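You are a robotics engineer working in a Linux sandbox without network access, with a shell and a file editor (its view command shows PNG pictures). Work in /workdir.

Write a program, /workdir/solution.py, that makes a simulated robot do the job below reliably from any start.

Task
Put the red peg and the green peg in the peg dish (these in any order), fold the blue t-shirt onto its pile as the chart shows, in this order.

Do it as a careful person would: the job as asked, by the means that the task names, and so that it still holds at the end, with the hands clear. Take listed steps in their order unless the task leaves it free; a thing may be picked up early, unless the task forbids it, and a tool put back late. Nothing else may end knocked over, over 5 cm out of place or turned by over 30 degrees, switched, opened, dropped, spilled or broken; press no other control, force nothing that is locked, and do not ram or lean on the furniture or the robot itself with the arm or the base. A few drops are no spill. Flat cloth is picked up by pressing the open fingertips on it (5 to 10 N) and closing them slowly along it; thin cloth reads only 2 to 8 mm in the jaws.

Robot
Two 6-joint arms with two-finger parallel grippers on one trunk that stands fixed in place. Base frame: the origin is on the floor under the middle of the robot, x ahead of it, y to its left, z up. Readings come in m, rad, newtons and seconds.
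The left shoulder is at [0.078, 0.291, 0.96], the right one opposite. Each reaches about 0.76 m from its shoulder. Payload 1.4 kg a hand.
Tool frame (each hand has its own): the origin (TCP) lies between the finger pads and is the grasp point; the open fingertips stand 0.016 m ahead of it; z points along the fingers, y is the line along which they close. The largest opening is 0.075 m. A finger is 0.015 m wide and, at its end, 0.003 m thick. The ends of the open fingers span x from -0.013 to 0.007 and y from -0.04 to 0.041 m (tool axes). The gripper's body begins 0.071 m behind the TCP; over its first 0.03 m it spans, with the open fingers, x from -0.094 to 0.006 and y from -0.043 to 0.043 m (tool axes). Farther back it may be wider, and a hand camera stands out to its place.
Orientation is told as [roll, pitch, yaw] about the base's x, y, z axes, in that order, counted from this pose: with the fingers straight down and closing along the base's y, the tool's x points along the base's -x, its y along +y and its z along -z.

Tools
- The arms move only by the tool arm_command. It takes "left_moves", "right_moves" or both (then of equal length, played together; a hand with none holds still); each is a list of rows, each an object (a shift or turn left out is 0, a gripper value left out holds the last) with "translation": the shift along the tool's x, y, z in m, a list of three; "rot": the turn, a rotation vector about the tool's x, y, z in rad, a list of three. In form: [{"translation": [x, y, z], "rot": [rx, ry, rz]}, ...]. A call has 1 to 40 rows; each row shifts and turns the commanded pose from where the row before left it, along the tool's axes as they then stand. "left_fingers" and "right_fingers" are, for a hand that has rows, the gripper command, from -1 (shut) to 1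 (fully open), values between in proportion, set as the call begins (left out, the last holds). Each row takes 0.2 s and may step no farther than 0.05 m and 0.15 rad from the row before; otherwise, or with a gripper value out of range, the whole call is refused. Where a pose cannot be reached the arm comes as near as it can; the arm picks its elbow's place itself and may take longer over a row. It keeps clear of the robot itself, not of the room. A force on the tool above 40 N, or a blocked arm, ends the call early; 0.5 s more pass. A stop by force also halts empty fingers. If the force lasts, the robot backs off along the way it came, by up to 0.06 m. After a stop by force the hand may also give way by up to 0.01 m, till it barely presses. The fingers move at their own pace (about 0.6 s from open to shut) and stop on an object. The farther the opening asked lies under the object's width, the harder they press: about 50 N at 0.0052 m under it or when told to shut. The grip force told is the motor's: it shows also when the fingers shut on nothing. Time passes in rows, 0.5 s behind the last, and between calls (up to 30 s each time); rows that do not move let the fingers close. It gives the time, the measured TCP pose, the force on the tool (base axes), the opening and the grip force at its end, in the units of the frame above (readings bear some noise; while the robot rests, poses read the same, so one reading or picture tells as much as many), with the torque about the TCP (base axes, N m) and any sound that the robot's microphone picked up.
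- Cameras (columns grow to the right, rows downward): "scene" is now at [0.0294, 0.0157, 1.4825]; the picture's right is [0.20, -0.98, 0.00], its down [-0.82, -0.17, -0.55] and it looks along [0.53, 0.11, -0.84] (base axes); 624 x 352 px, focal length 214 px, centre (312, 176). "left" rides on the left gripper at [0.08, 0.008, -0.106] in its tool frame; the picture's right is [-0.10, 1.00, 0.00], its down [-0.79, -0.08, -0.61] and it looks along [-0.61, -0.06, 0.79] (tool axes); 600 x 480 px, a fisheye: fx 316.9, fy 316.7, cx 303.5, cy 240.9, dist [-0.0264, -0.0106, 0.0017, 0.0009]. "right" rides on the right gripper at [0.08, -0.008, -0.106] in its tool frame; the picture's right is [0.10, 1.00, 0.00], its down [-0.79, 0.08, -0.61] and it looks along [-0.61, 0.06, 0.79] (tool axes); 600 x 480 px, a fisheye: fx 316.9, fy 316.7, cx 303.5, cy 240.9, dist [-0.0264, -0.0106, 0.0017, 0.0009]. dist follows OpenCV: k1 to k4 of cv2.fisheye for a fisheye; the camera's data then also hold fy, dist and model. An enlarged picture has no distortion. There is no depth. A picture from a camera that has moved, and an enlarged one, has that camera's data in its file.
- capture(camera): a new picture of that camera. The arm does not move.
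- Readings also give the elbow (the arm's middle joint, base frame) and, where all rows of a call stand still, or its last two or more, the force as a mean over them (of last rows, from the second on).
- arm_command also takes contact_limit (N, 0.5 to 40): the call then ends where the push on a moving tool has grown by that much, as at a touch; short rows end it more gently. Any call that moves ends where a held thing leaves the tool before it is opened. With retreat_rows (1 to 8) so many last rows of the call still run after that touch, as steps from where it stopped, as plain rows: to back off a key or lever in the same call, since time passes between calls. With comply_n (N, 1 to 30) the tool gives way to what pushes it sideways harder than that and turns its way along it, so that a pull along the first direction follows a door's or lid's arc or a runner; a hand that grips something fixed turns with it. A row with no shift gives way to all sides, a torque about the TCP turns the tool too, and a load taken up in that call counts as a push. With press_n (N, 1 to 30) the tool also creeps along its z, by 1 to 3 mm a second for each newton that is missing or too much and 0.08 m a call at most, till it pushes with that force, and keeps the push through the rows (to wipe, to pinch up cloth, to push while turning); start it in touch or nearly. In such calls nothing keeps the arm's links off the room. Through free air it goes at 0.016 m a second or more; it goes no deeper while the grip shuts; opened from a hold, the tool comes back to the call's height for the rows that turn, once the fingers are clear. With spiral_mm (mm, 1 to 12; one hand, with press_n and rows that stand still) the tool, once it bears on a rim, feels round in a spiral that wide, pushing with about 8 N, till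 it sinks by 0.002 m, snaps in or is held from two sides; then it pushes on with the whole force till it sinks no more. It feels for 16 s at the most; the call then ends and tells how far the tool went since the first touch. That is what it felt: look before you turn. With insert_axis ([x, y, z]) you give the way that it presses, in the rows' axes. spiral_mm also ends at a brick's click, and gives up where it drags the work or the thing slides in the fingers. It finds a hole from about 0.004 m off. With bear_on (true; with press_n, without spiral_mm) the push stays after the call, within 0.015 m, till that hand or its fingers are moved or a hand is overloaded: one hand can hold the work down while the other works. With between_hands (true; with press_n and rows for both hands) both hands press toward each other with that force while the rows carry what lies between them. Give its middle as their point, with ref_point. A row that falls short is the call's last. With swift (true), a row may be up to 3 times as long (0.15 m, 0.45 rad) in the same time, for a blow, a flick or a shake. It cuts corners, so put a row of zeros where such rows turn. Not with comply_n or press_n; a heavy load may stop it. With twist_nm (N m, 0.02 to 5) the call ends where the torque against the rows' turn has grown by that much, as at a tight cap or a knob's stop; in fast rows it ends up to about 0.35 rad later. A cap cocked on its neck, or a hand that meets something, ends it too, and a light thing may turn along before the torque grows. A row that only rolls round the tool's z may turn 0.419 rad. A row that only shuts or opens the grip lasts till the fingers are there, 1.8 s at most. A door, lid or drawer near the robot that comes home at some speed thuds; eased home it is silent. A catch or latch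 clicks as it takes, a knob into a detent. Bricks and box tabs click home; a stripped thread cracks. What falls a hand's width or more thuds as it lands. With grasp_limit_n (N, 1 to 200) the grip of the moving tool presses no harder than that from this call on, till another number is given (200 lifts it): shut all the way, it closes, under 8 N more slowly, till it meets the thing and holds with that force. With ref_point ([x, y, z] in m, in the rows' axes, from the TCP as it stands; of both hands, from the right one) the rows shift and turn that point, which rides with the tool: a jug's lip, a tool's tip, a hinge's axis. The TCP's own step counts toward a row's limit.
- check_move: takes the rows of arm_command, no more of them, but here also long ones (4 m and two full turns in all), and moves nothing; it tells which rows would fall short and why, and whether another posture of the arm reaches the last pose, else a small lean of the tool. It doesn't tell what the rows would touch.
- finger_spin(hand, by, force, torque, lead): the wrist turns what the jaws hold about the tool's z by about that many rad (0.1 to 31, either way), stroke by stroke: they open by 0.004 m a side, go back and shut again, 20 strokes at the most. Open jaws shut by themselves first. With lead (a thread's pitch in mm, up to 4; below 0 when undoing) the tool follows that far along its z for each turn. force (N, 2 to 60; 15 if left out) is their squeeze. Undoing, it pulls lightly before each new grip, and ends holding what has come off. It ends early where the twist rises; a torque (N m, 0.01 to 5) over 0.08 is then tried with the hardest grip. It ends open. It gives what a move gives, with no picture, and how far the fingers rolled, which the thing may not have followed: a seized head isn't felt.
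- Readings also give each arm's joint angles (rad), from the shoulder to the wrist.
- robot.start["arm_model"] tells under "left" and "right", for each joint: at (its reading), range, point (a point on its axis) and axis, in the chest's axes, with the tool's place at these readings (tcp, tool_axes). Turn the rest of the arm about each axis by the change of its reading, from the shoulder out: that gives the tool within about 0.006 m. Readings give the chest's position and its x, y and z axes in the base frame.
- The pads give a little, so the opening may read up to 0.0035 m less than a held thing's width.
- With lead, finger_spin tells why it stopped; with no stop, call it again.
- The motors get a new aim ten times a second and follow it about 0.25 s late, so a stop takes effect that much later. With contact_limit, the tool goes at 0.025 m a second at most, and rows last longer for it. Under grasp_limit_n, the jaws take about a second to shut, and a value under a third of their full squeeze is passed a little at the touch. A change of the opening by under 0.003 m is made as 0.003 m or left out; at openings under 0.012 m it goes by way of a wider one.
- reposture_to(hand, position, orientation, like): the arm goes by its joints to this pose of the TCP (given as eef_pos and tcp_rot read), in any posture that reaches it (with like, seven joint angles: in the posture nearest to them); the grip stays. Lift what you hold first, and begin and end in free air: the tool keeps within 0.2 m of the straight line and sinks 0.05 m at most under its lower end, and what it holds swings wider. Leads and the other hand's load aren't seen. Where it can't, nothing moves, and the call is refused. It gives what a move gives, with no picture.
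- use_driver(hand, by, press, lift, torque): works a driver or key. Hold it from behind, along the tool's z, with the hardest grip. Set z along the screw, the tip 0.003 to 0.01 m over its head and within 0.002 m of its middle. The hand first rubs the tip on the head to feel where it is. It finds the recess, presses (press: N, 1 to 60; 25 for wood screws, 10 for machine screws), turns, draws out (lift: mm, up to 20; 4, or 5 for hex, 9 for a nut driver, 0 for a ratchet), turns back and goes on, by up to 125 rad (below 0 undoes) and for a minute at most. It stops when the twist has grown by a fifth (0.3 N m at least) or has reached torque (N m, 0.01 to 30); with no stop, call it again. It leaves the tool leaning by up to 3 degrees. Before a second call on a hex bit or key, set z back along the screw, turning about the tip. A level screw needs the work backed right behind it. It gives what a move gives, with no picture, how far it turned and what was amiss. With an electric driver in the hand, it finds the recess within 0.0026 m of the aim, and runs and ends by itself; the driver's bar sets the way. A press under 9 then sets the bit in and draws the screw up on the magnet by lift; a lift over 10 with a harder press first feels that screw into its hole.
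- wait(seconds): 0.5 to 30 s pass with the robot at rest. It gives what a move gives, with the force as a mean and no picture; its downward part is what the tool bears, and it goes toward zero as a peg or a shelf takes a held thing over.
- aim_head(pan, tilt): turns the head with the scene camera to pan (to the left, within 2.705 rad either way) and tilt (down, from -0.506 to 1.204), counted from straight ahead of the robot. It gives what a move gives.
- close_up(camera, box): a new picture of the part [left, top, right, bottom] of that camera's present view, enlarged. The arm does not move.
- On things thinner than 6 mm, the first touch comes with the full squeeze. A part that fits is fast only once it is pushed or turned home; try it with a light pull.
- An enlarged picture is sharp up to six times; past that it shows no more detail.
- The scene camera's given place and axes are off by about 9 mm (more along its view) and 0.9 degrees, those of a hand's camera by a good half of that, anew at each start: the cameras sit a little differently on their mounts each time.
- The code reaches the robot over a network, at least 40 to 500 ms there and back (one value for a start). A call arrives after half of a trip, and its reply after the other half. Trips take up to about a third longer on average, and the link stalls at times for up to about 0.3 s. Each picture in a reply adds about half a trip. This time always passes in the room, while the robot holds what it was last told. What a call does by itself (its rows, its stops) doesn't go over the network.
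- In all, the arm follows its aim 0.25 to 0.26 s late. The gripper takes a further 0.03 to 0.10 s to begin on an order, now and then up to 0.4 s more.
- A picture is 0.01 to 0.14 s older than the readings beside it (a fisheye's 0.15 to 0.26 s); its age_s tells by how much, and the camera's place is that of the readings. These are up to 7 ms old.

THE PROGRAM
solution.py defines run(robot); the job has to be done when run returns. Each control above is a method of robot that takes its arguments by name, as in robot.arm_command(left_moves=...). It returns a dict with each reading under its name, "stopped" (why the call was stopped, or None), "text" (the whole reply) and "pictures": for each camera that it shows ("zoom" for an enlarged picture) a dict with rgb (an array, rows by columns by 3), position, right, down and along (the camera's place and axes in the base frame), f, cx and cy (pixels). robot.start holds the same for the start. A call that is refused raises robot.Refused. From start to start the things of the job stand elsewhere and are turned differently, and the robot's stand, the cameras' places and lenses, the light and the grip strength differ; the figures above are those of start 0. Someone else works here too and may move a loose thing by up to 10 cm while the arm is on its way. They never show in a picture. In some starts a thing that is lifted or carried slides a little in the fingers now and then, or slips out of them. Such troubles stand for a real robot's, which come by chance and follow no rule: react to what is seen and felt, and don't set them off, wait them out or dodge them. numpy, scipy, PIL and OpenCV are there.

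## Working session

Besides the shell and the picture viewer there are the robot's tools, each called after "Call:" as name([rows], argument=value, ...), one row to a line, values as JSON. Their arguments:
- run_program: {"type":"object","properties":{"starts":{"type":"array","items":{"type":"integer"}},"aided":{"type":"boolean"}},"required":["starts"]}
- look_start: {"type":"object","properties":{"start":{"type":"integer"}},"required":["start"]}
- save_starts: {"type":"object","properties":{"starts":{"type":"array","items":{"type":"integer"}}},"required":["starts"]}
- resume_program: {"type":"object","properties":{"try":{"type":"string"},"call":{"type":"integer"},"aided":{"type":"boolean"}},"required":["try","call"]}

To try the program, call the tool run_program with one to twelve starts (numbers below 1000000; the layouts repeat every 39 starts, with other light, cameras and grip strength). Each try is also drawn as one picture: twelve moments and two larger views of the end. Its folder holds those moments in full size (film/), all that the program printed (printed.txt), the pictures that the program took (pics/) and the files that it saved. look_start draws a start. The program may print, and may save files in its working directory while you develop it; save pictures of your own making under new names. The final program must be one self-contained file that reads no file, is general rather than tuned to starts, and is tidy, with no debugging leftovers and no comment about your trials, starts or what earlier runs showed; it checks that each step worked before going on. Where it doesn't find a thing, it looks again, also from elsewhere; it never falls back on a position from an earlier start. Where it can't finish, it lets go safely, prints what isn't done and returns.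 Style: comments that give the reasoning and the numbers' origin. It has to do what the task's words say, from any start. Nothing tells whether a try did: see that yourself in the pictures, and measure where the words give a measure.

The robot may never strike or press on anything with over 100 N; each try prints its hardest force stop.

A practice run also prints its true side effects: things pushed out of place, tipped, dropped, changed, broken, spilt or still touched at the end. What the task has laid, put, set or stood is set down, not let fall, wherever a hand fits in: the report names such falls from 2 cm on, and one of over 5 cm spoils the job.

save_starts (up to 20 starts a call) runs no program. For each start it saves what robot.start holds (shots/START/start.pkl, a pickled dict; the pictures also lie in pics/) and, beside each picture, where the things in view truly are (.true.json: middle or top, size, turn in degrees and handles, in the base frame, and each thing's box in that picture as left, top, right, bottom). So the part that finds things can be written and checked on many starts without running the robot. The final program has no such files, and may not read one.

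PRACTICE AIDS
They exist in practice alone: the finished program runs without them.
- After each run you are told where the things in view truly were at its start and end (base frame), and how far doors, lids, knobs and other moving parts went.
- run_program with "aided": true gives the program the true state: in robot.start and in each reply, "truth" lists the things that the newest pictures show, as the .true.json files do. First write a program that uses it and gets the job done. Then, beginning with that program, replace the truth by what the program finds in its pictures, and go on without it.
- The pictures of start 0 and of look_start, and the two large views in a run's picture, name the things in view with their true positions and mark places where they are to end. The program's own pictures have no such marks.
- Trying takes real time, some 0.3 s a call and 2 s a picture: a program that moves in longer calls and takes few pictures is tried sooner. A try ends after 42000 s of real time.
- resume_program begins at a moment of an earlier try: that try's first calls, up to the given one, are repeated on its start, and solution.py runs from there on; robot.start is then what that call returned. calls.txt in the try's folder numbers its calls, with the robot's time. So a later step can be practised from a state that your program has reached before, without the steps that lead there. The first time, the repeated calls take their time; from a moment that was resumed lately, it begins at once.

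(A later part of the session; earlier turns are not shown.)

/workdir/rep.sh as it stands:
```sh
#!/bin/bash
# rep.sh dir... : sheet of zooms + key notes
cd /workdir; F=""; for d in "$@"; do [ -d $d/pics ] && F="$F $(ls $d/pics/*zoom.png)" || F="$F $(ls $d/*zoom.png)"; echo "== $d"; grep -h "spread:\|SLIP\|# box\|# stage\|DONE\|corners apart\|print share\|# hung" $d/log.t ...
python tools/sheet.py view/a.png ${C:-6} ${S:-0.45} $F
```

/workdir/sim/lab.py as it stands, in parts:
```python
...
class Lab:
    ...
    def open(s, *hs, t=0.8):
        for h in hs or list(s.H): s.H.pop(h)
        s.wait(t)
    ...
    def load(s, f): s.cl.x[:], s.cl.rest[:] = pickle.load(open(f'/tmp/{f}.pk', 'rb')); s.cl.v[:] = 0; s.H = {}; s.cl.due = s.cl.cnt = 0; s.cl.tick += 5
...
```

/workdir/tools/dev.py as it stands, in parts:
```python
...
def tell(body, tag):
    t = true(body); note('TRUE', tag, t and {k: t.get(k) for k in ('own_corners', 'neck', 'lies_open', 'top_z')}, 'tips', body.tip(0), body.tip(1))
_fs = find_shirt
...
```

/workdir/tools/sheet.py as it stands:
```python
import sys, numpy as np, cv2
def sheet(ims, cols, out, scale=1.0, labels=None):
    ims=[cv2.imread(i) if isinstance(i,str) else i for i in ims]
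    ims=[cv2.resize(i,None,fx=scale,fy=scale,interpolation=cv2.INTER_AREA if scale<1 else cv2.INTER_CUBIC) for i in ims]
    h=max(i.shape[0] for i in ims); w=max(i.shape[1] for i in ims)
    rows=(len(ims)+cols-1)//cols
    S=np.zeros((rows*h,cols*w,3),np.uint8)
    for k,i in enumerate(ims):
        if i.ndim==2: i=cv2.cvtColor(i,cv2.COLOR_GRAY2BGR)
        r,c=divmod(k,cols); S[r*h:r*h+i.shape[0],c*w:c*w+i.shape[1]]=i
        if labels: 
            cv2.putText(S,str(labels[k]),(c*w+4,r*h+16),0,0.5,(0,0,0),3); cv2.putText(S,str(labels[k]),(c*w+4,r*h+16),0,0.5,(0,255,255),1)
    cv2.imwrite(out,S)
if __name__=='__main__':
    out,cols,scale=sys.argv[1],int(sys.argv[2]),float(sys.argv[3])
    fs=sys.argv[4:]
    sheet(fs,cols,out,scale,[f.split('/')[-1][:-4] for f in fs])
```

View /workdir/runs/021_start19/film.png

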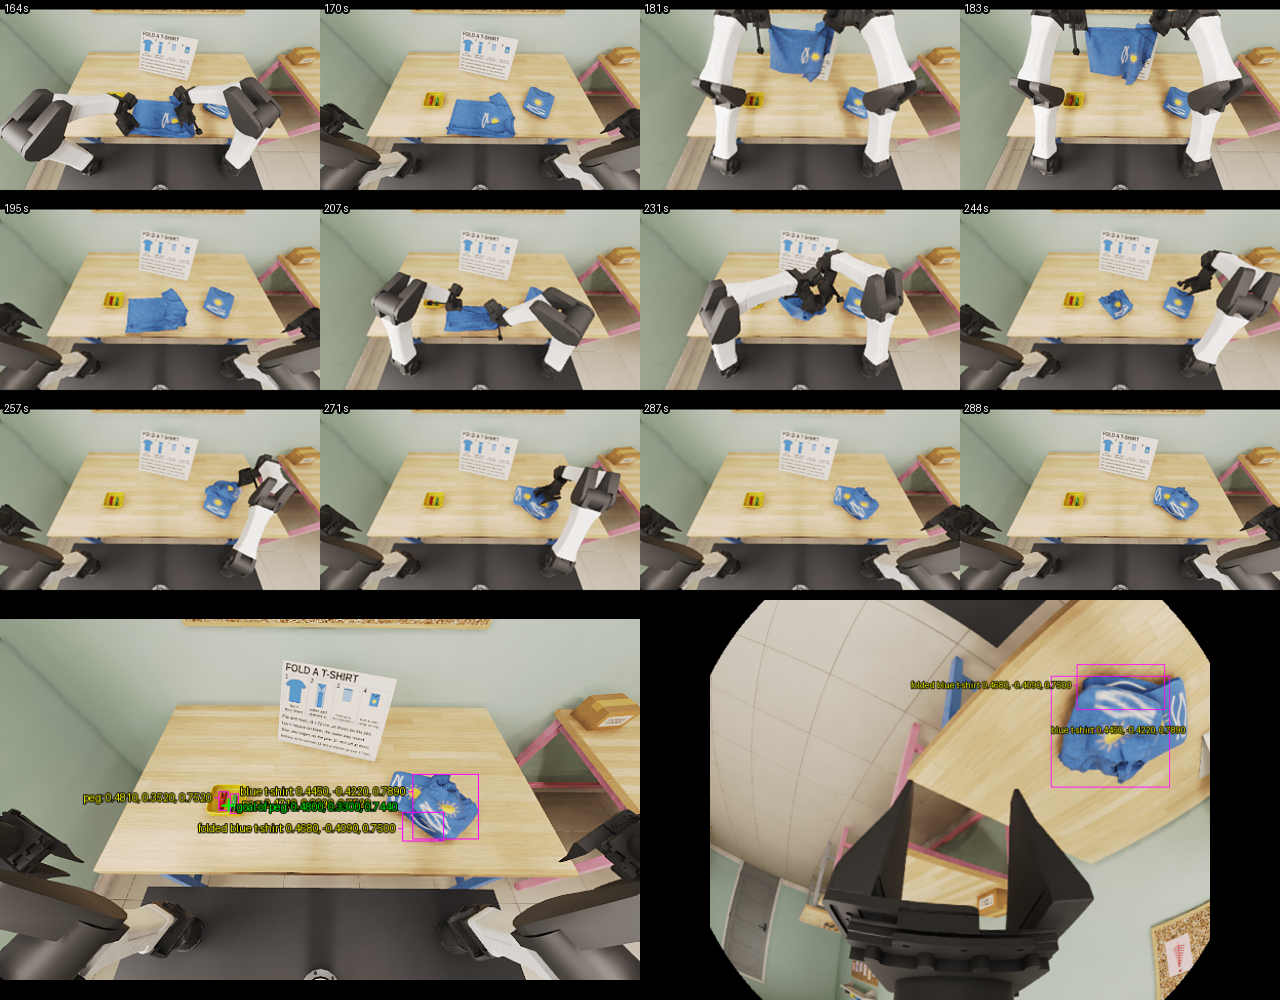

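```bash
cd /workdir && P=runs/021_start19/pics; rm -f view/a.png; python tools/sheet.py view/a.png 2 1.05 $P/162_zoom.png $P/165_zoom.png $P/172_zoom.png $P/188_zoom.png $P/216_zoom.png $P/240_zoom.png; rm -f view/b.png; python tools/sheet.py view/b.png 4 0.55 $P/168_left.png $P/169_right.png $P/178_left.png $P/179_right.png $P/185_left.png $P/186_right.png $P/190_left.png $P/191_right.png $P/195_left.png $P/196_right.png $P/199_left.png $P/200_right.png $P/203_left.png $P/204_right.png $P/212_left.png $P/213_right.png
```

```text
(no output)
```

View /workdir/view/a.png

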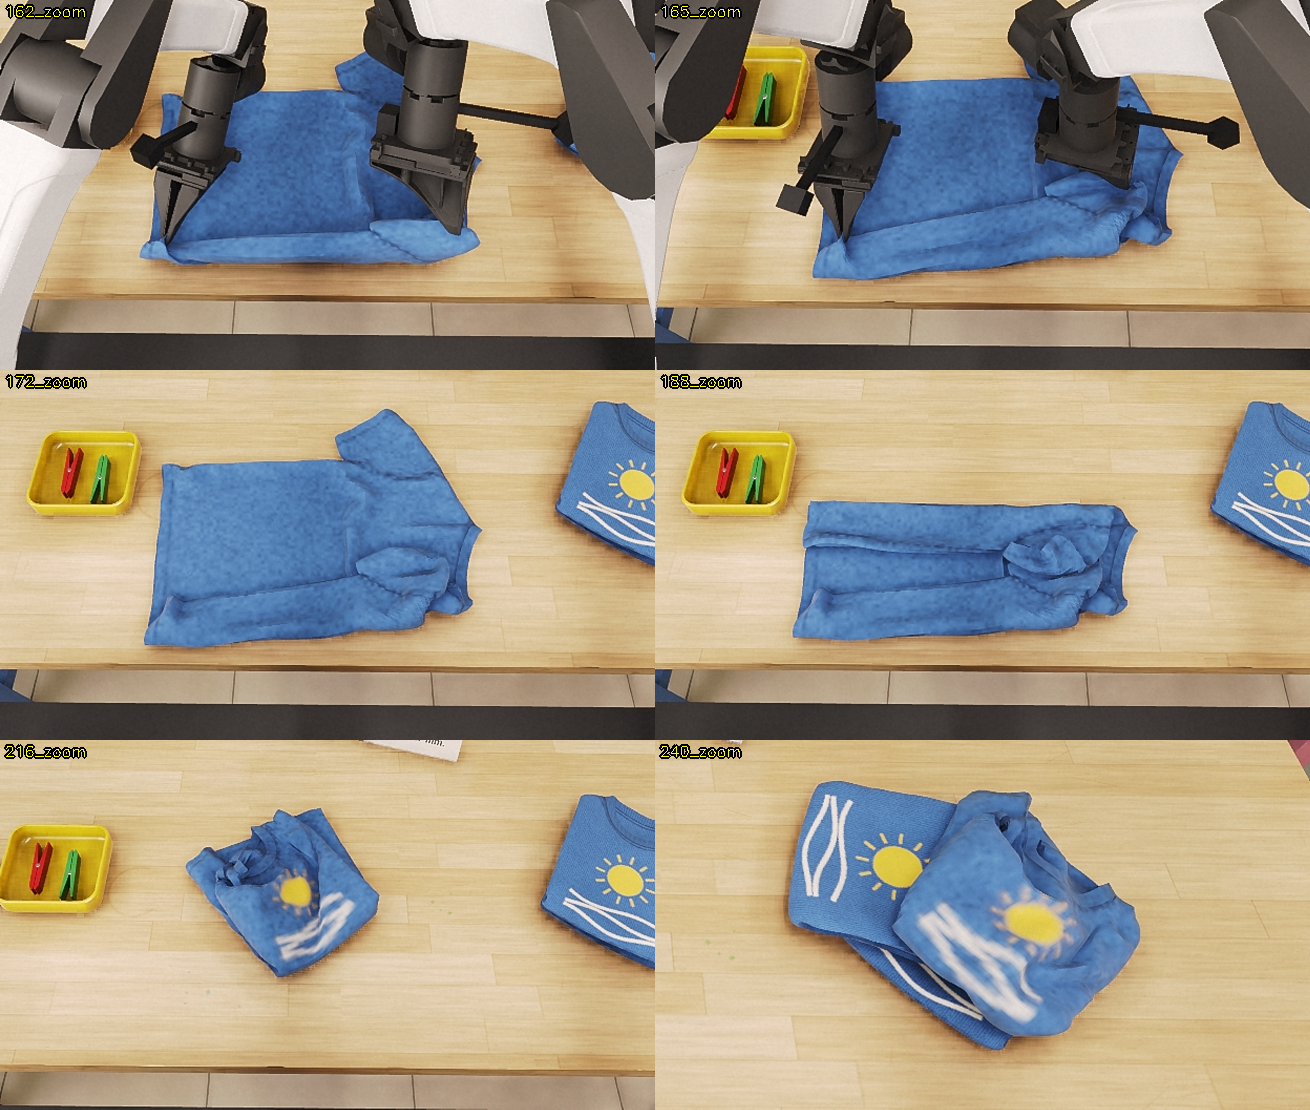

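View /workdir/view/b.png

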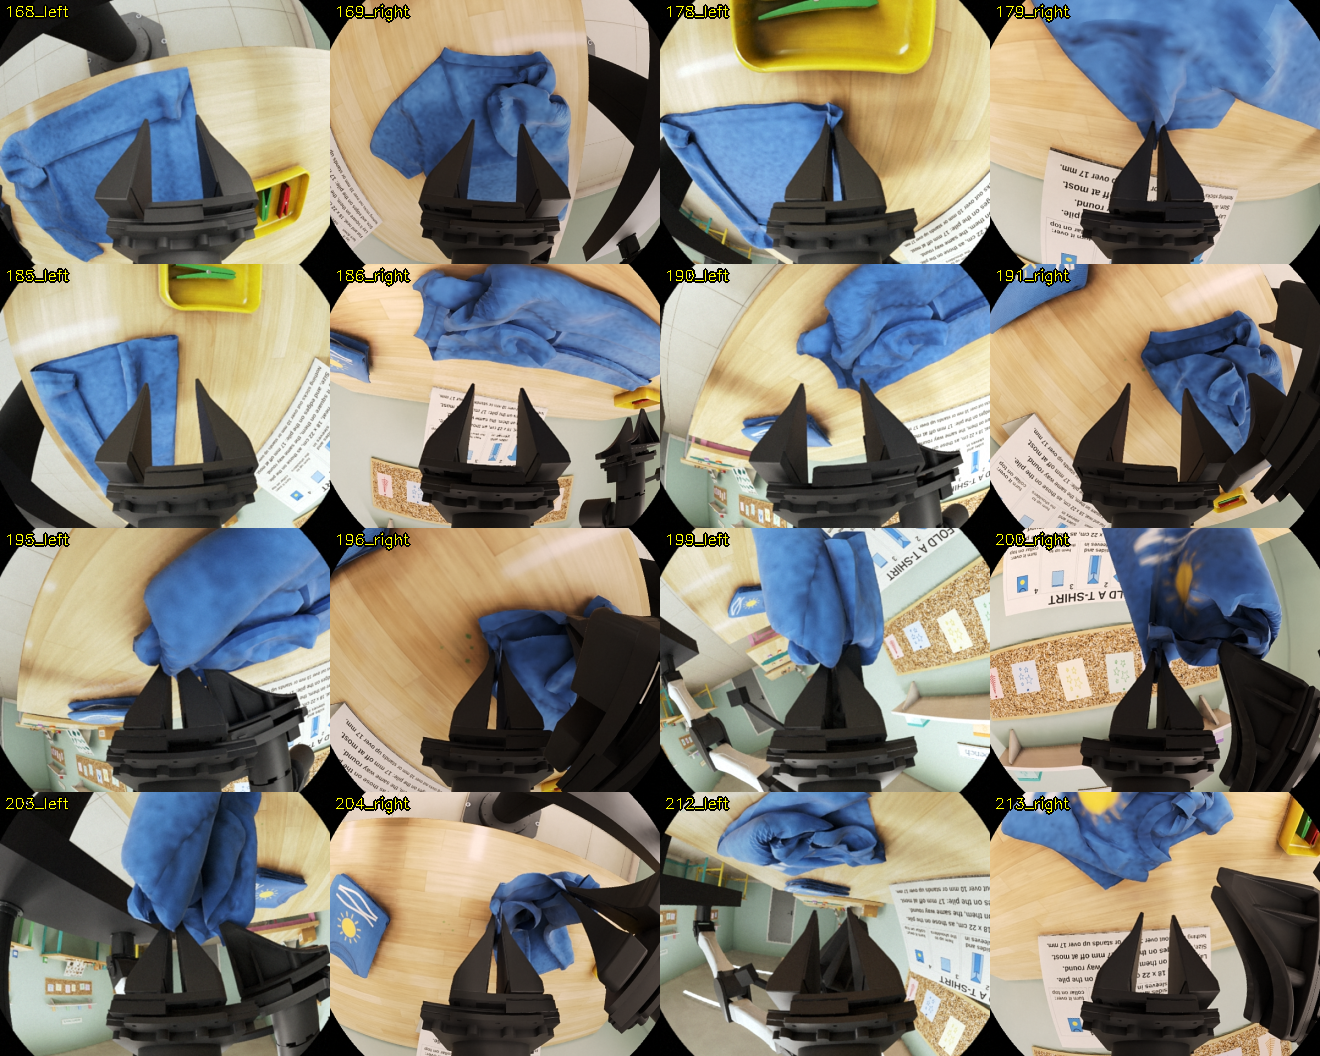

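```bash
cd /workdir && python - <<'E'
import pickle,numpy as np
L=pickle.load(open('sim/layouts.pkl','rb'))
print(L[19])
for n in range(39):
    l=L[n]; p=np.array(l['pile']); a,d=l['front']
    th=p[2]+np.pi/2; th=(th+np.pi)%(2*np.pi)-np.pi
    c=np.array([np.cos(th),np.sin(th)]); s=np.array([-c[1],c[0]])
    fl=p[:2]+0.1*c+0.08*s; nl=p[:2]-0.14*c+0.08*s
    W=np.array([0.06,0.3])
    print(f"{n:2d} front {np.degrees(a):4.0f} {d:.2f} pile {p[0]:.2f} {p[1]:5.2f} {np.degrees(th):4.0f} Lreach {np.linalg.norm(fl-W):.2f} {np.linalg.norm(nl-W):.2f} dish {l['dish'][0]:.2f} {l['dish'][1]:5.2f} heap {l['heap'][0]:.2f} {l['heap'][1]:5.2f} chart {l['chart'][0]:.2f} {l['chart'][1]:5.2f} {np.degrees(l['chart'][2]):4.0f}")
E
rm -f view/a.png; C=7 S=0.305 W=10 ./rep.sh runs/012_start2 runs/012_start5 runs/012_start13 >/dev/null; python -c "
from PIL import Image; print(Image.open('view/a.png').size)"
```

```text
{'front': (np.float64(-0.008726646259980243), np.float64(0.24000000000000998)), 'dish': [0.48, 0.33, np.float64(-1.5707963267948966)], 'pile': [0.475, -0.41, np.float64(-2.0943951023931953)], 'heap': [0.456, 0.001, np.float64(1.2271913289148921)], 'pegs': [[np.float64(0.3980805575847626), np.float64(0.2044563740491867), np.float64(2.1602270939661348)], [np.float64(0.3716161251068115), np.float64(-0.21189242601394653), np.float64(2.930043403300174)]], 'chart': [np.float32(0.75600004), np.float32(-0.0109999925), np.float32(-0.28632626)]}
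 0 front    1 0.38 pile 0.60 -0.37    2 Lreach 0.87 0.72 dish 0.53  0.28 heap 0.59 -0.12 chart 0.85 -0.16   20
 1 front    1 0.34 pile 0.52 -0.21   -4 Lreach 0.71 0.53 dish 0.45  0.46 heap 0.60  0.18 chart 0.85  0.13    7
 2 front    0 0.24 pile 0.46 -0.34    4 Lreach 0.74 0.62 dish 0.48  0.43 heap 0.46  0.10 chart 0.77 -0.07   13
 3 front    0 0.19 pile 0.37 -0.47   -3 Lreach 0.81 0.71 dish 0.28  0.13 heap 0.42 -0.11 chart 0.62 -0.15  -15
 4 front    1 0.28 pile 0.54 -0.37  -11 Lreach 0.85 0.67 dish 0.45  0.41 heap 0.47 -0.05 chart 0.79  0.05   15
 5 front   -1 0.22 pile 0.47 -0.34   19 Lreach 0.72 0.66 dish 0.48  0.43 heap 0.44  0.11 chart 0.75 -0.02    9
 6 front    0 0.30 pile 0.64 -0.37   12 Lreach 0.87 0.75 dish 0.37  0.46 heap 0.54  0.01 chart 0.81  0.05  -14
 7 front   -0 0.33 pile 0.56 -0.38   -6 Lreach 0.87 0.70 dish 0.46  0.35 heap 0.57 -0.11 chart 0.87 -0.08    5
 8 front   -0 0.18 pile 0.42 -0.22   13 Lreach 0.61 0.52 dish 0.25  0.53 heap 0.45  0.16 chart 0.68  0.12  -19
 9 front    0 0.21 pile 0.46 -0.29  -27 Lreach 0.77 0.55 dish 0.38  0.35 heap 0.49  0.11 chart 0.67  0.24   -7
10 front   -1 0.26 pile 0.56 -0.24   24 Lreach 0.70 0.63 dish 0.34  0.43 heap 0.49  0.16 chart 0.76  0.18   -1
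11 front    1 0.21 pile 0.41 -0.15   17 Lreach 0.55 0.46 dish 0.36  0.47 heap 0.46  0.09 chart 0.76  0.20   -4
12 front    0 0.10 pile 0.41 -0.12    7 Lreach 0.55 0.41 dish 0.30  0.39 heap 0.40  0.12 chart 0.64  0.20    2
13 front    0 0.23 pile 0.43 -0.19    1 Lreach 0.62 0.47 dish 0.37  0.49 heap 0.49  0.04 chart 0.73 -0.03   19
14 front    1 0.20 pile 0.36 -0.25  -12 Lreach 0.64 0.48 dish 0.35  0.56 heap 0.45  0.17 chart 0.70  0.15    5
15 front   -1 0.25 pile 0.46 -0.39    2 Lreach 0.79 0.67 dish 0.48  0.33 heap 0.39 -0.05 chart 0.74 -0.08  -12
16 front    1 0.22 pile 0.45 -0.55    0 Lreach 0.91 0.81 dish 0.40  0.11 heap 0.43 -0.19 chart 0.70 -0.30   20
17 front   -1 0.23 pile 0.56 -0.49  -15 Lreach 0.96 0.78 dish 0.48  0.23 heap 0.44 -0.10 chart 0.77 -0.04   -8
18 front    0 0.10 pile 0.42 -0.14   17 Lreach 0.55 0.45 dish 0.38  0.53 heap 0.41  0.11 chart 0.66  0.04   10
19 front   -1 0.24 pile 0.47 -0.41  -30 Lreach 0.88 0.66 dish 0.48  0.33 heap 0.46  0.00 chart 0.76 -0.01  -16
20 front    0 0.24 pile 0.52 -0.41   -1 Lreach 0.85 0.71 dish 0.36  0.33 heap 0.46 -0.08 chart 0.74  0.00  -15
21 front    0 0.10 pile 0.46 -0.10   -2 Lreach 0.60 0.41 dish 0.34  0.39 heap 0.36  0.13 chart 0.75  0.11    9
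22 front  -45 0.15 pile 0.11 -0.41  -51 Lreach 0.75 0.55 dish 0.61  0.20 heap 0.42 -0.19 chart 0.55 -0.42  -26
23 front  -45 0.24 pile 0.24 -0.45  -29 Lreach 0.79 0.62 dish 0.68  0.11 heap 0.46 -0.23 chart 0.62 -0.41  -31
24 front    1 0.29 pile 0.56 -0.23  -18 Lreach 0.79 0.57 dish 0.53  0.53 heap 0.56  0.17 chart 0.85  0.23   10
25 front    0 0.20 pile 0.48 -0.33    7 Lreach 0.74 0.63 dish 0.43  0.43 heap 0.44  0.13 chart 0.69  0.09  -17
26 front    0 0.27 pile 0.46 -0.25   13 Lreach 0.66 0.56 dish 0.42  0.39 heap 0.52  0.06 chart 0.77  0.20   -6
27 front    0 0.24 pile 0.51 -0.27  -21 Lreach 0.78 0.56 dish 0.48  0.38 heap 0.46  0.03 chart 0.73 -0.05   16
28 front    0 0.29 pile 0.65 -0.37    9 Lreach 0.89 0.75 dish 0.53  0.38 heap 0.51  0.06 chart 0.81  0.05   13
29 front  -45 0.34 pile 0.17 -0.65  -50 Lreach 1.00 0.80 dish 0.64  0.02 heap 0.51 -0.35 chart 0.62 -0.64  -56
30 front   -1 0.28 pile 0.53 -0.40    0 Lreach 0.84 0.70 dish 0.41  0.26 heap 0.51 -0.04 chart 0.75 -0.14   10
31 front    0 0.29 pile 0.51 -0.25  -22 Lreach 0.77 0.55 dish 0.41  0.55 heap 0.56  0.15 chart 0.76  0.06   -8
32 front    0 0.10 pile 0.43 -0.35    2 Lreach 0.73 0.62 dish 0.38  0.38 heap 0.40 -0.02 chart 0.63 -0.01   -7
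33 front  -46 0.22 pile 0.15 -0.51  -53 Lreach 0.87 0.65 dish 0.49 -0.06 heap 0.36 -0.34 chart 0.49 -0.46  -46
34 front   -1 0.28 pile 0.57 -0.10  -14 Lreach 0.72 0.49 dish 0.52  0.50 heap 0.55  0.20 chart 0.80  0.19   -3
35 front   -0 0.28 pile 0.56 -0.34   31 Lreach 0.75 0.73 dish 0.53  0.43 heap 0.49  0.08 chart 0.81  0.12   16
36 front   -1 0.22 pile 0.39 -0.52  -25 Lreach 0.91 0.73 dish 0.48  0.23 heap 0.41 -0.16 chart 0.75 -0.29    9
37 front    0 0.19 pile 0.41 -0.38  -12 Lreach 0.78 0.62 dish 0.43  0.38 heap 0.45  0.00 chart 0.66  0.01  -15
38 front    0 0.19 pile 0.45 -0.42    2 Lreach 0.80 0.69 dish 0.43  0.28 heap 0.43 -0.06 chart 0.69 -0.21    6
(1330, 535)
```

View /workdir/view/a.png

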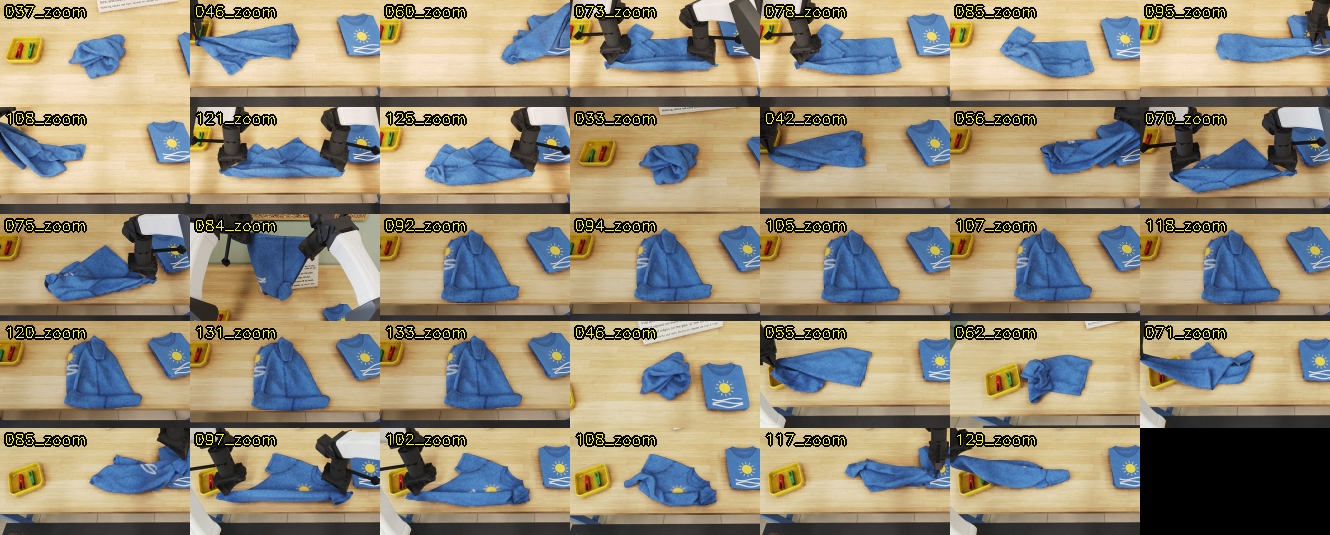

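```bash
cd /workdir && rm -f view/a.png; C=6 S=0.355 W=10 ./rep.sh runs/012_start15 runs/012_start19 runs/012_start20 runs/016_start19 >/dev/null; for s in 2 5 13 15 19 20; do echo "== $s"; grep -h "# hung\|# spread \|SLIP\|# pinch \|# TRUE" runs/012_start$s/log.txt | sed "s/   # //; s/'own_corners': //; s/'neck': //; s/'lies_open'/o/; s/'top_z'/z/" | cut -c1-215 | head -28; done
```

```text
== 2
TRUE seen {[[0.479, 0.093, 0.741], [0.446, 0.151, 0.741], [0.424, 0.187, 0.745], [0.526, 0.025, 0.741]], [0.463, 0.215, 0.741], o: 0.24, z: 0.813} tips [0.163 0.473 1.027] [ 0.165 -0.475  1.026]
pinch 0 [0.444 0.22 ] closing 107.0441 tilt 0.0
hung 0.41
TRUE seen {[[0.512, -0.02, 0.749], [0.424, -0.024, 0.753], [0.28, 0.246, 0.741], [0.475, 0.205, 0.741]], [0.372, 0.358, 0.859], o: 0.42, z: 0.878} tips [0.374 0.348 0.865] [ 0.165 -0.474  1.026]
pinch 1 [ 0.456 -0.02 ] closing 170.1779 tilt 0.0
hung 0.58
TRUE seen {[[0.367, -0.324, 0.999], [0.36, -0.325, 0.842], [0.455, -0.167, 0.743], [0.472, -0.202, 0.746]], [0.321, -0.136, 0.746], o: 0.2, z: 1.05} tips [0.16  0.473 1.027] [ 0.379 -0.315  1.032]
pinch 0 [ 0.374 -0.118] closing -0.0 tilt 0.225
spread 0.3252 gain 0.0384 of 0.04
spread 0.3636 gain 0.037 of 0.04
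spread 0.4006 gain 0.0212 of 0.04
hung 0.27
TRUE seen {[[0.337, -0.181, 0.761], [0.446, -0.168, 0.743], [0.523, 0.16, 0.747], [0.419, 0.139, 0.752]], [0.289, 0.243, 0.78], o: 0.52, z: 0.818} tips [0.296 0.214 0.802] [ 0.295 -0.184  0.805]
TRUE seen {[[0.328, -0.171, 0.749], [0.438, -0.164, 0.743], [0.524, 0.16, 0.746], [0.42, 0.143, 0.752]], [0.29, 0.244, 0.782], o: 0.52, z: 0.818} tips [0.294 0.214 0.801] [ 0.164 -0.476  1.025]
SLIP the cloth is out of reach
TRUE seen {[[0.328, -0.171, 0.749], [0.438, -0.164, 0.743], [0.524, 0.16, 0.746], [0.42, 0.144, 0.747]], [0.396, 0.185, 0.76], o: 0.44, z: 0.8} tips [0.162 0.473 1.025] [ 0.16  -0.471  1.025]
pinch 1 [ 0.328 -0.156] closing 82.1032 tilt 0.0
hung 0.37
TRUE seen {[[0.395, -0.317, 0.818], [0.424, -0.253, 0.746], [0.464, -0.021, 0.741], [0.389, 0.01, 0.751]], [0.427, 0.09, 0.747], o: 0.32, z: 0.841} tips [0.161 0.473 1.025] [ 0.379 -0.314  0.823]
pinch 0 [0.424 0.086] closing 9.8221 tilt 0.0
hung 0.555
TRUE seen {[[0.409, 0.123, 0.743], [0.359, 0.147, 0.743], [0.342, 0.295, 0.778], [0.471, 0.314, 0.781]], [0.371, 0.355, 1.003], o: 0.26, z: 1.016} tips [0.378 0.345 1.003] [ 0.164 -0.475  1.027]
pinch 1 [0.426 0.084] closing 170.1779 tilt 0.225
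spread 0.3821 gain 0.0372 of 0.04
spread 0.4194 gain 0.0335 of 0.04
spread 0.4528 gain 0.0266 of 0.04
hung 0.29
TRUE seen {[[0.327, -0.183, 0.744], [0.438, -0.101, 0.751], [0.452, 0.155, 0.747], [0.427, 0.078, 0.741]], [0.296, 0.262, 0.808], o: 0.44, z: 0.82} tips [0.294 0.245 0.803] [ 0.297 -0.214  0.802]
== 5
TRUE seen {[[0.457, 0.097, 0.741], [0.435, 0.16, 0.741], [0.421, 0.2, 0.745], [0.491, 0.022, 0.741]], [0.463, 0.22, 0.741], o: 0.24, z: 0.813} tips [0.163 0.471 1.023] [ 0.163 -0.474  1.023]
pinch 0 [0.428 0.234] closing 96.4928 tilt 0.0
hung 0.375
TRUE seen {[[0.519, -0.022, 0.752], [0.444, 0.048, 0.742], [0.383, 0.241, 0.741], [0.431, 0.178, 0.741]], [0.387, 0.352, 0.827], o: 0.37, z: 0.84} tips [0.377 0.345 0.827] [ 0.163 -0.474  1.023]
pinch 1 [ 0.386 -0.004] closing 170.1779 tilt 0.0
hung 0.51
TRUE seen {[[0.378, -0.317, 0.831], [0.373, -0.296, 0.809], [0.412, -0.045, 0.741], [0.46, -0.034, 0.759]], [0.427, -0.037, 0.746], o: 0.3, z: 0.981} tips [0.162 0.48  1.025] [ 0.381 -0.313  0.963]
pinch 0 [0.43  0.018] closing 9.8221 tilt 0.0
spread 0.3822 gain 0.035 of 0.04
spread 0.4172 gain 0.0316 of 0.04
spread 0.4488 gain 0.021 of 0.04
hung 0.2
TRUE seen {[[0.373, -0.144, 0.745], [0.384, -0.126, 0.742], [0.409, 0.107, 0.748], [0.312, 0.1, 0.741]], [0.307, 0.18, 0.799], o: 0.43, z: 0.824} tips [0.295 0.238 0.803] [ 0.302 -0.206  0.804]
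TRUE seen {[[0.378, -0.155, 0.744], [0.388, -0.137, 0.742], [0.41, 0.096, 0.747], [0.311, 0.087, 0.741]], [0.32, 0.154, 0.767], o: 0.44, z: 0.821} tips [0.164 0.475 1.026] [ 0.301 -0.208  0.803]
pinch 0 [ 0.456 -0.012] closing 25.7143 tilt 0.15
spread 0.2388 gain 0.0392 of 0.04
spread 0.278 gain 0.0203 of 0.04
TRUE hung {[[0.668, 0.009, 1.155], [0.67, 0.028, 1.141], [0.701, -0.001, 0.82], [0.615, -0.027, 0.828]], [0.682, 0.062, 0.813], o: 0.19, z: 1.181} tips [0.645 0.16  1.161] [ 0.645 -0.131  1.159]
TRUE seen {[[0.286, -0.022, 0.748], [0.276, -0.003, 0.746], [0.54, -0.017, 0.761], [0.487, -0.029, 0.741]], [0.549, 0.027, 0.755], o: 0.51, z: 0.801} tips [0.16  0.472 1.025] [ 0.151 -0.474  1.035]
TRUE seen {[[0.286, -0.022, 0.748], [0.276, -0.003, 0.746], [0.54, -0.017, 0.761], [0.487, -0.029, 0.741]], [0.549, 0.027, 0.755], o: 0.51, z: 0.801} tips [0.16  0.472 1.025] [ 0.151 -0.474  1.035]
pinch 1 [ 0.254 -0.132] closing 31.1744 tilt 0.075
SLIP the cloth is not in the fingers
TRUE seen {[[0.285, -0.024, 0.748], [0.276, -0.005, 0.746], [0.54, -0.017, 0.761], [0.487, -0.029, 0.741]], [0.549, 0.027, 0.756], o: 0.51, z: 0.802} tips [0.161 0.471 1.027] [ 0.153 -0.473  1.035]
TRUE seen {[[0.285, -0.024, 0.748], [0.276, -0.005, 0.746], [0.54, -0.017, 0.761], [0.487, -0.029, 0.741]], [0.549, 0.027, 0.756], o: 0.51, z: 0.802} tips [0.161 0.471 1.027] [ 0.153 -0.473  1.035]
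pinch 1 [ 0.258 -0.136] closing 32.7888 tilt 0.0
SLIP the cloth is not in the fingers
TRUE seen {[[0.283, -0.024, 0.749], [0.276, -0.005, 0.745], [0.54, -0.017, 0.761], [0.487, -0.029, 0.741]], [0.549, 0.027, 0.756], o: 0.51, z: 0.802} tips [0.161 0.471 1.026] [ 0.15  -0.474  1.038]
TRUE seen {[[0.283, -0.024, 0.749], [0.276, -0.005, 0.745], [0.54, -0.017, 0.761], [0.487, -0.029, 0.741]], [0.549, 0.027, 0.756], o: 0.51, z: 0.802} tips [0.161 0.471 1.026] [ 0.15  -0.474  1.038]
== 13
TRUE seen {[[0.507, 0.043, 0.741], [0.455, 0.084, 0.741], [0.422, 0.11, 0.745], [0.577, -0.002, 0.741]], [0.446, 0.15, 0.741], o: 0.24, z: 0.813} tips [0.163 0.477 1.028] [ 0.161 -0.477  1.025]
pinch 0 [0.418 0.144] closing 115.5759 tilt 0.0
hung 0.34
TRUE seen {[[0.472, 0.123, 0.752], [0.427, 0.179, 0.742], [0.289, 0.328, 0.753], [0.428, 0.342, 0.741]], [0.368, 0.503, 0.816], o: 0.41, z: 0.844} tips [0.356 0.493 0.824] [ 0.161 -0.476  1.025]
SLIP the cloth is out of reach
TRUE seen {[[0.471, 0.122, 0.752], [0.427, 0.179, 0.742], [0.285, 0.325, 0.754], [0.428, 0.339, 0.741]], [0.362, 0.333, 0.793], o: 0.32, z: 0.812} tips [0.163 0.476 1.029] [ 0.16  -0.472  1.027]
pinch 0 [0.456 0.152] closing 101.673 tilt 0.0
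hung 0.455
TRUE seen {[[0.361, 0.491, 0.906], [0.376, 0.298, 0.767], [0.46, 0.123, 0.741], [0.524, 0.334, 0.751]], [0.354, 0.174, 0.742], o: 0.38, z: 0.925} tips [0.356 0.494 0.909] [ 0.16  -0.472  1.026]
pinch 1 [0.446 0.144] closing 150.5336 tilt 0.45
hung 0.48
TRUE seen {[[0.348, 0.212, 0.758], [0.369, -0.025, 0.741], [0.359, -0.185, 0.94], [0.492, 0.097, 0.741]], [0.346, -0.097, 0.774], o: 0.35, z: 0.96} tips [0.159 0.473 1.026] [ 0.358 -0.163  0.933]
pinch 0 [0.372 0.196] closing 9.8221 tilt 0.0
spread 0.3893 gain 0.0384 of 0.04
spread 0.4277 gain 0.0326 of 0.04
spread 0.4603 gain 0.021 of 0.04
hung 0.25
TRUE seen {[[0.263, 0.43, 0.808], [0.399, 0.18, 0.741], [0.277, -0.089, 0.806], [0.508, 0.251, 0.745]], [0.397, 0.019, 0.742], o: 0.49, z: 0.83} tips [0.275 0.394 0.805] [ 0.278 -0.061  0.805]
TRUE seen {[[0.263, 0.431, 0.809], [0.399, 0.183, 0.741], [0.318, -0.037, 0.744], [0.51, 0.25, 0.745]], [0.393, 0.023, 0.742], o: 0.49, z: 0.823} tips [0.274 0.393 0.805] [ 0.163 -0.474  1.024]
SLIP the cloth is out of reach
TRUE seen {[[0.343, 0.349, 0.742], [0.4, 0.182, 0.742], [0.318, -0.037, 0.744], [0.51, 0.25, 0.744]], [0.393, 0.023, 0.742], o: 0.43, z: 0.797} tips [0.162 0.476 1.026] [ 0.162 -0.471  1.026]
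pinch 1 [ 0.28  -0.018] closing 78.976 tilt 0.075
hung 0.35
TRUE seen {[[0.408, 0.238, 0.742], [0.349, 0.106, 0.742], [0.398, -0.182, 0.818], [0.434, 0.16, 0.741]], [0.335, -0.066, 0.75], o: 0.28, z: 0.841} tips [0.161 0.475 1.026] [ 0.361 -0.163  0.824]
pinch 0 [0.414 0.224] closing 9.8221 tilt 0.0
hung 0.465
TRUE seen {[[0.349, 0.515, 0.92], [0.403, 0.405, 0.747], [0.387, 0.086, 0.75], [0.386, 0.389, 0.741]], [0.391, 0.216, 0.742], o: 0.29, z: 0.944} tips [0.358 0.496 0.919] [ 0.162 -0.476  1.025]
pinch 1 [0.376 0.112] closing 180.0 tilt 0.225
== 15
TRUE seen {[[0.408, -0.049, 0.741], [0.364, 0.002, 0.741], [0.336, 0.033, 0.745], [0.467, -0.106, 0.741]], [0.368, 0.068, 0.741], o: 0.24, z: 0.813} tips [0.161 0.477 1.029] [ 0.162 -0.471  1.024]
pinch 1 [ 0.5   -0.094] closing 146.1344 tilt 0.075
hung 0.53
TRUE seen {[[0.37, -0.311, 0.743], [0.367, -0.092, 0.742], [0.37, -0.071, 0.743], [0.383, -0.327, 0.981]], [0.405, -0.247, 0.779], o: 0.26, z: 1.007} tips [0.16  0.477 1.029] [ 0.379 -0.327  0.981]
pinch 0 [ 0.396 -0.064] closing -0.0 tilt 0.075
spread 0.325 gain 0.0343 of 0.04
spread 0.3593 gain 0.0347 of 0.04
spread 0.394 gain 0.0304 of 0.04
spread 0.4244 gain 0.0171 of 0.04
hung 0.205
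TRUE seen {[[0.434, -0.026, 0.742], [0.308, 0.196, 0.764], [0.304, 0.221, 0.797], [0.303, -0.213, 0.8]], [0.319, 0.005, 0.808], o: 0.34, z: 0.826} tips [0.302 0.204 0.806] [ 0.297 -0.214  0.805]
TRUE seen {[[0.435, -0.033, 0.742], [0.303, 0.167, 0.742], [0.315, 0.187, 0.748], [0.303, -0.214, 0.8]], [0.31, -0.004, 0.782], o: 0.35, z: 0.826} tips [0.16  0.475 1.025] [ 0.297 -0.215  0.805]
pinch 0 [0.42  0.052] closing 12.8571 tilt 0.0
SLIP the cloth is not in the fingers
TRUE seen {[[0.435, -0.033, 0.742], [0.303, 0.167, 0.742], [0.315, 0.187, 0.747], [0.307, -0.249, 0.755]], [0.295, -0.004, 0.78], o: 0.39, z: 0.791} tips [0.162 0.476 1.026] [ 0.164 -0.473  1.   ]
pinch 1 [ 0.308 -0.212] closing 70.3357 tilt 0.0
hung 0.455
TRUE seen {[[0.399, -0.215, 0.742], [0.395, -0.01, 0.742], [0.362, 0.011, 0.749], [0.393, -0.352, 0.908]], [0.391, -0.199, 0.757], o: 0.34, z: 0.922} tips [0.161 0.476 1.026] [ 0.377 -0.332  0.908]
pinch 0 [0.386 0.022] closing -0.0 tilt 0.0
hung 0.39
TRUE seen {[[0.379, 0.183, 0.742], [0.358, 0.338, 0.79], [0.374, 0.349, 0.85], [0.392, -0.097, 0.742]], [0.311, 0.147, 0.744], o: 0.39, z: 0.863} tips [0.375 0.334 0.842] [ 0.163 -0.472  1.027]
pinch 1 [ 0.424 -0.056] closing 170.1779 tilt 0.0
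hung 0.43
TRUE seen {[[0.546, -0.165, 0.744], [0.417, 0.098, 0.742], [0.398, 0.072, 0.742], [0.368, -0.352, 0.893]], [0.374, -0.156, 0.742], o: 0.44, z: 0.9} tips [0.16  0.478 1.027] [ 0.377 -0.332  0.884]
pinch 0 [0.428 0.108] closing 9.8221 tilt 0.0
spread 0.4288 gain 0.0396 of 0.04
== 19
TRUE seen {[[0.471, -0.011, 0.741], [0.458, 0.055, 0.741], [0.45, 0.096, 0.745], [0.494, -0.09, 0.741]], [0.495, 0.11, 0.741], o: 0.24, z: 0.813} tips [0.167 0.476 1.026] [ 0.161 -0.475  1.027]
pinch 1 [ 0.526 -0.104] closing 112.8212 tilt 0.15
hung 0.49
TRUE seen {[[0.364, -0.255, 0.742], [0.405, 0.007, 0.742], [0.419, 0.001, 0.757], [0.35, -0.343, 0.942]], [0.433, -0.222, 0.773], o: 0.29, z: 0.964} tips [0.167 0.476 1.025] [ 0.378 -0.331  0.945]
pinch 0 [ 0.42  -0.024] closing -0.0 tilt 0.0
spread 0.3648 gain 0.0385 of 0.04
spread 0.4033 gain 0.0302 of 0.04
spread 0.4335 gain 0.0136 of 0.04
hung 0.2
TRUE seen {[[0.441, -0.016, 0.742], [0.299, 0.231, 0.802], [0.305, 0.232, 0.816], [0.267, -0.224, 0.803]], [0.35, -0.005, 0.755], o: 0.28, z: 0.824} tips [0.302 0.214 0.803] [ 0.296 -0.214  0.806]
TRUE seen {[[0.442, -0.025, 0.742], [0.331, 0.181, 0.741], [0.335, 0.189, 0.755], [0.269, -0.229, 0.802]], [0.356, -0.021, 0.753], o: 0.3, z: 0.824} tips [0.161 0.475 1.026] [ 0.295 -0.213  0.806]
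pinch 0 [0.376 0.088] closing 12.8571 tilt 0.0
spread 0.3024 gain 0.0362 of 0.04
spread 0.3386 gain 0.022 of 0.04
TRUE hung {[[0.643, -0.046, 0.906], [0.67, 0.205, 0.971], [0.648, 0.219, 1.025], [0.642, -0.182, 1.138]], [0.64, 0.055, 1.173], o: 0.15, z: 1.182} tips [0.645 0.174 1.162] [ 0.646 -0.172  1.166]
TRUE seen {[[0.441, -0.049, 0.742], [0.277, 0.193, 0.743], [0.283, 0.212, 0.753], [0.244, -0.201, 0.741]], [0.286, 0.031, 0.766], o: 0.41, z: 0.791} tips [0.163 0.471 1.024] [ 0.162 -0.473  1.02 ]
TRUE seen {[[0.441, -0.049, 0.742], [0.277, 0.193, 0.743], [0.283, 0.212, 0.753], [0.244, -0.201, 0.741]], [0.286, 0.031, 0.766], o: 0.41, z: 0.791} tips [0.163 0.471 1.024] [ 0.162 -0.473  1.02 ]
pinch 1 [ 0.266 -0.19 ] closing 40.466 tilt 0.075
hung 0.465
TRUE seen {[[0.401, -0.229, 0.742], [0.317, 0.029, 0.749], [0.399, 0.016, 0.746], [0.378, -0.337, 0.897]], [0.431, -0.21, 0.757], o: 0.35, z: 0.937} tips [0.164 0.471 1.025] [ 0.381 -0.333  0.918]
pinch 0 [0.338 0.002] closing -0.0 tilt 0.0
spread 0.3743 gain 0.0366 of 0.04
spread 0.4109 gain 0.0293 of 0.04
spread 0.4402 gain 0.0168 of 0.04
hung 0.225
TRUE seen {[[0.414, 0.003, 0.741], [0.283, 0.226, 0.798], [0.562, 0.09, 0.744], [0.29, -0.216, 0.781]], [0.462, -0.151, 0.742], o: 0.58, z: 0.82} tips [0.3   0.22  0.804] [ 0.296 -0.216  0.806]
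TRUE seen {[[0.414, 0.007, 0.741], [0.283, 0.227, 0.799], [0.562, 0.09, 0.743], [0.289, -0.181, 0.745]], [0.461, -0.147, 0.742], o: 0.62, z: 0.812} tips [0.299 0.22  0.804] [ 0.163 -0.47   1.021]
pinch 1 [ 0.53  -0.012] closing 141.4286 tilt 0.3
== 20
TRUE seen {[[0.473, -0.091, 0.741], [0.453, -0.027, 0.741], [0.44, 0.013, 0.745], [0.505, -0.167, 0.741]], [0.483, 0.032, 0.741], o: 0.24, z: 0.813} tips [0.16  0.471 1.021] [ 0.162 -0.474  1.025]
pinch 1 [ 0.532 -0.166] closing 120.3967 tilt 0.075
hung 0.49
TRUE seen {[[0.34, -0.232, 0.747], [0.427, -0.035, 0.742], [0.463, -0.028, 0.748], [0.366, -0.337, 0.931]], [0.409, -0.2, 0.762], o: 0.31, z: 0.964} tips [0.16  0.471 1.022] [ 0.375 -0.331  0.944]
pinch 0 [ 0.458 -0.044] closing 160.3557 tilt 0.075
spread 0.3541 gain 0.0392 of 0.04
spread 0.3933 gain 0.035 of 0.04
spread 0.4283 gain 0.0175 of 0.04
hung 0.215
TRUE seen {[[0.498, -0.104, 0.742], [0.402, 0.166, 0.744], [0.306, 0.234, 0.816], [0.283, -0.22, 0.788]], [0.313, 0.017, 0.782], o: 0.48, z: 0.824} tips [0.297 0.213 0.806] [ 0.294 -0.214  0.805]
TRUE seen {[[0.498, -0.104, 0.742], [0.398, 0.162, 0.744], [0.337, 0.191, 0.756], [0.283, -0.221, 0.789]], [0.319, 0.006, 0.755], o: 0.48, z: 0.824} tips [0.162 0.472 1.025] [ 0.294 -0.214  0.804]
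pinch 0 [0.456 0.018] closing -0.0 tilt 0.0
spread 0.2823 gain 0.0399 of 0.04
spread 0.3222 gain 0.0312 of 0.04
spread 0.3534 gain 0.01 of 0.0266
TRUE hung {[[0.649, 0.092, 1.075], [0.67, 0.146, 1.028], [0.603, 0.046, 0.808], [0.646, -0.172, 1.16]], [0.579, -0.076, 0.985], o: 0.19, z: 1.197} tips [0.644 0.174 1.16 ] [ 0.641 -0.173  1.162]
TRUE seen {[[0.327, 0.063, 0.769], [0.35, 0.143, 0.75], [0.529, 0.058, 0.741], [0.296, -0.169, 0.763]], [0.377, -0.092, 0.742], o: 0.5, z: 0.787} tips [0.16  0.473 1.023] [ 0.161 -0.474  1.025]
TRUE seen {[[0.327, 0.063, 0.769], [0.35, 0.143, 0.75], [0.529, 0.058, 0.741], [0.296, -0.169, 0.763]], [0.377, -0.092, 0.742], o: 0.5, z: 0.787} tips [0.16  0.473 1.023] [ 0.161 -0.474  1.025]
pinch 1 [ 0.268 -0.18 ] closing 29.1112 tilt 0.0
hung 0.51
TRUE seen {[[0.404, -0.149, 0.775], [0.422, -0.052, 0.742], [0.38, -0.12, 0.741], [0.405, -0.341, 0.947]], [0.334, -0.306, 0.773], o: 0.23, z: 0.984} tips [0.161 0.473 1.024] [ 0.381 -0.331  0.965]
pinch 0 [ 0.42  -0.052] closing -9.8221 tilt 0.075
spread 0.3504 gain 0.0388 of 0.04
spread 0.3892 gain 0.0307 of 0.04
spread 0.4199 gain 0.0196 of 0.04
hung 0.29
TRUE seen {[[0.446, 0.017, 0.748], [0.305, 0.203, 0.773], [0.531, 0.093, 0.741], [0.322, -0.209, 0.788]], [0.416, -0.11, 0.742], o: 0.46, z: 0.82} tips [0.294 0.208 0.803] [ 0.296 -0.209  0.806]
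TRUE seen {[[0.446, 0.02, 0.748], [0.305, 0.206, 0.773], [0.531, 0.093, 0.741], [0.343, -0.163, 0.762]], [0.417, -0.109, 0.742], o: 0.46, z: 0.81} tips [0.294 0.208 0.803] [ 0.161 -0.473  1.021]
```

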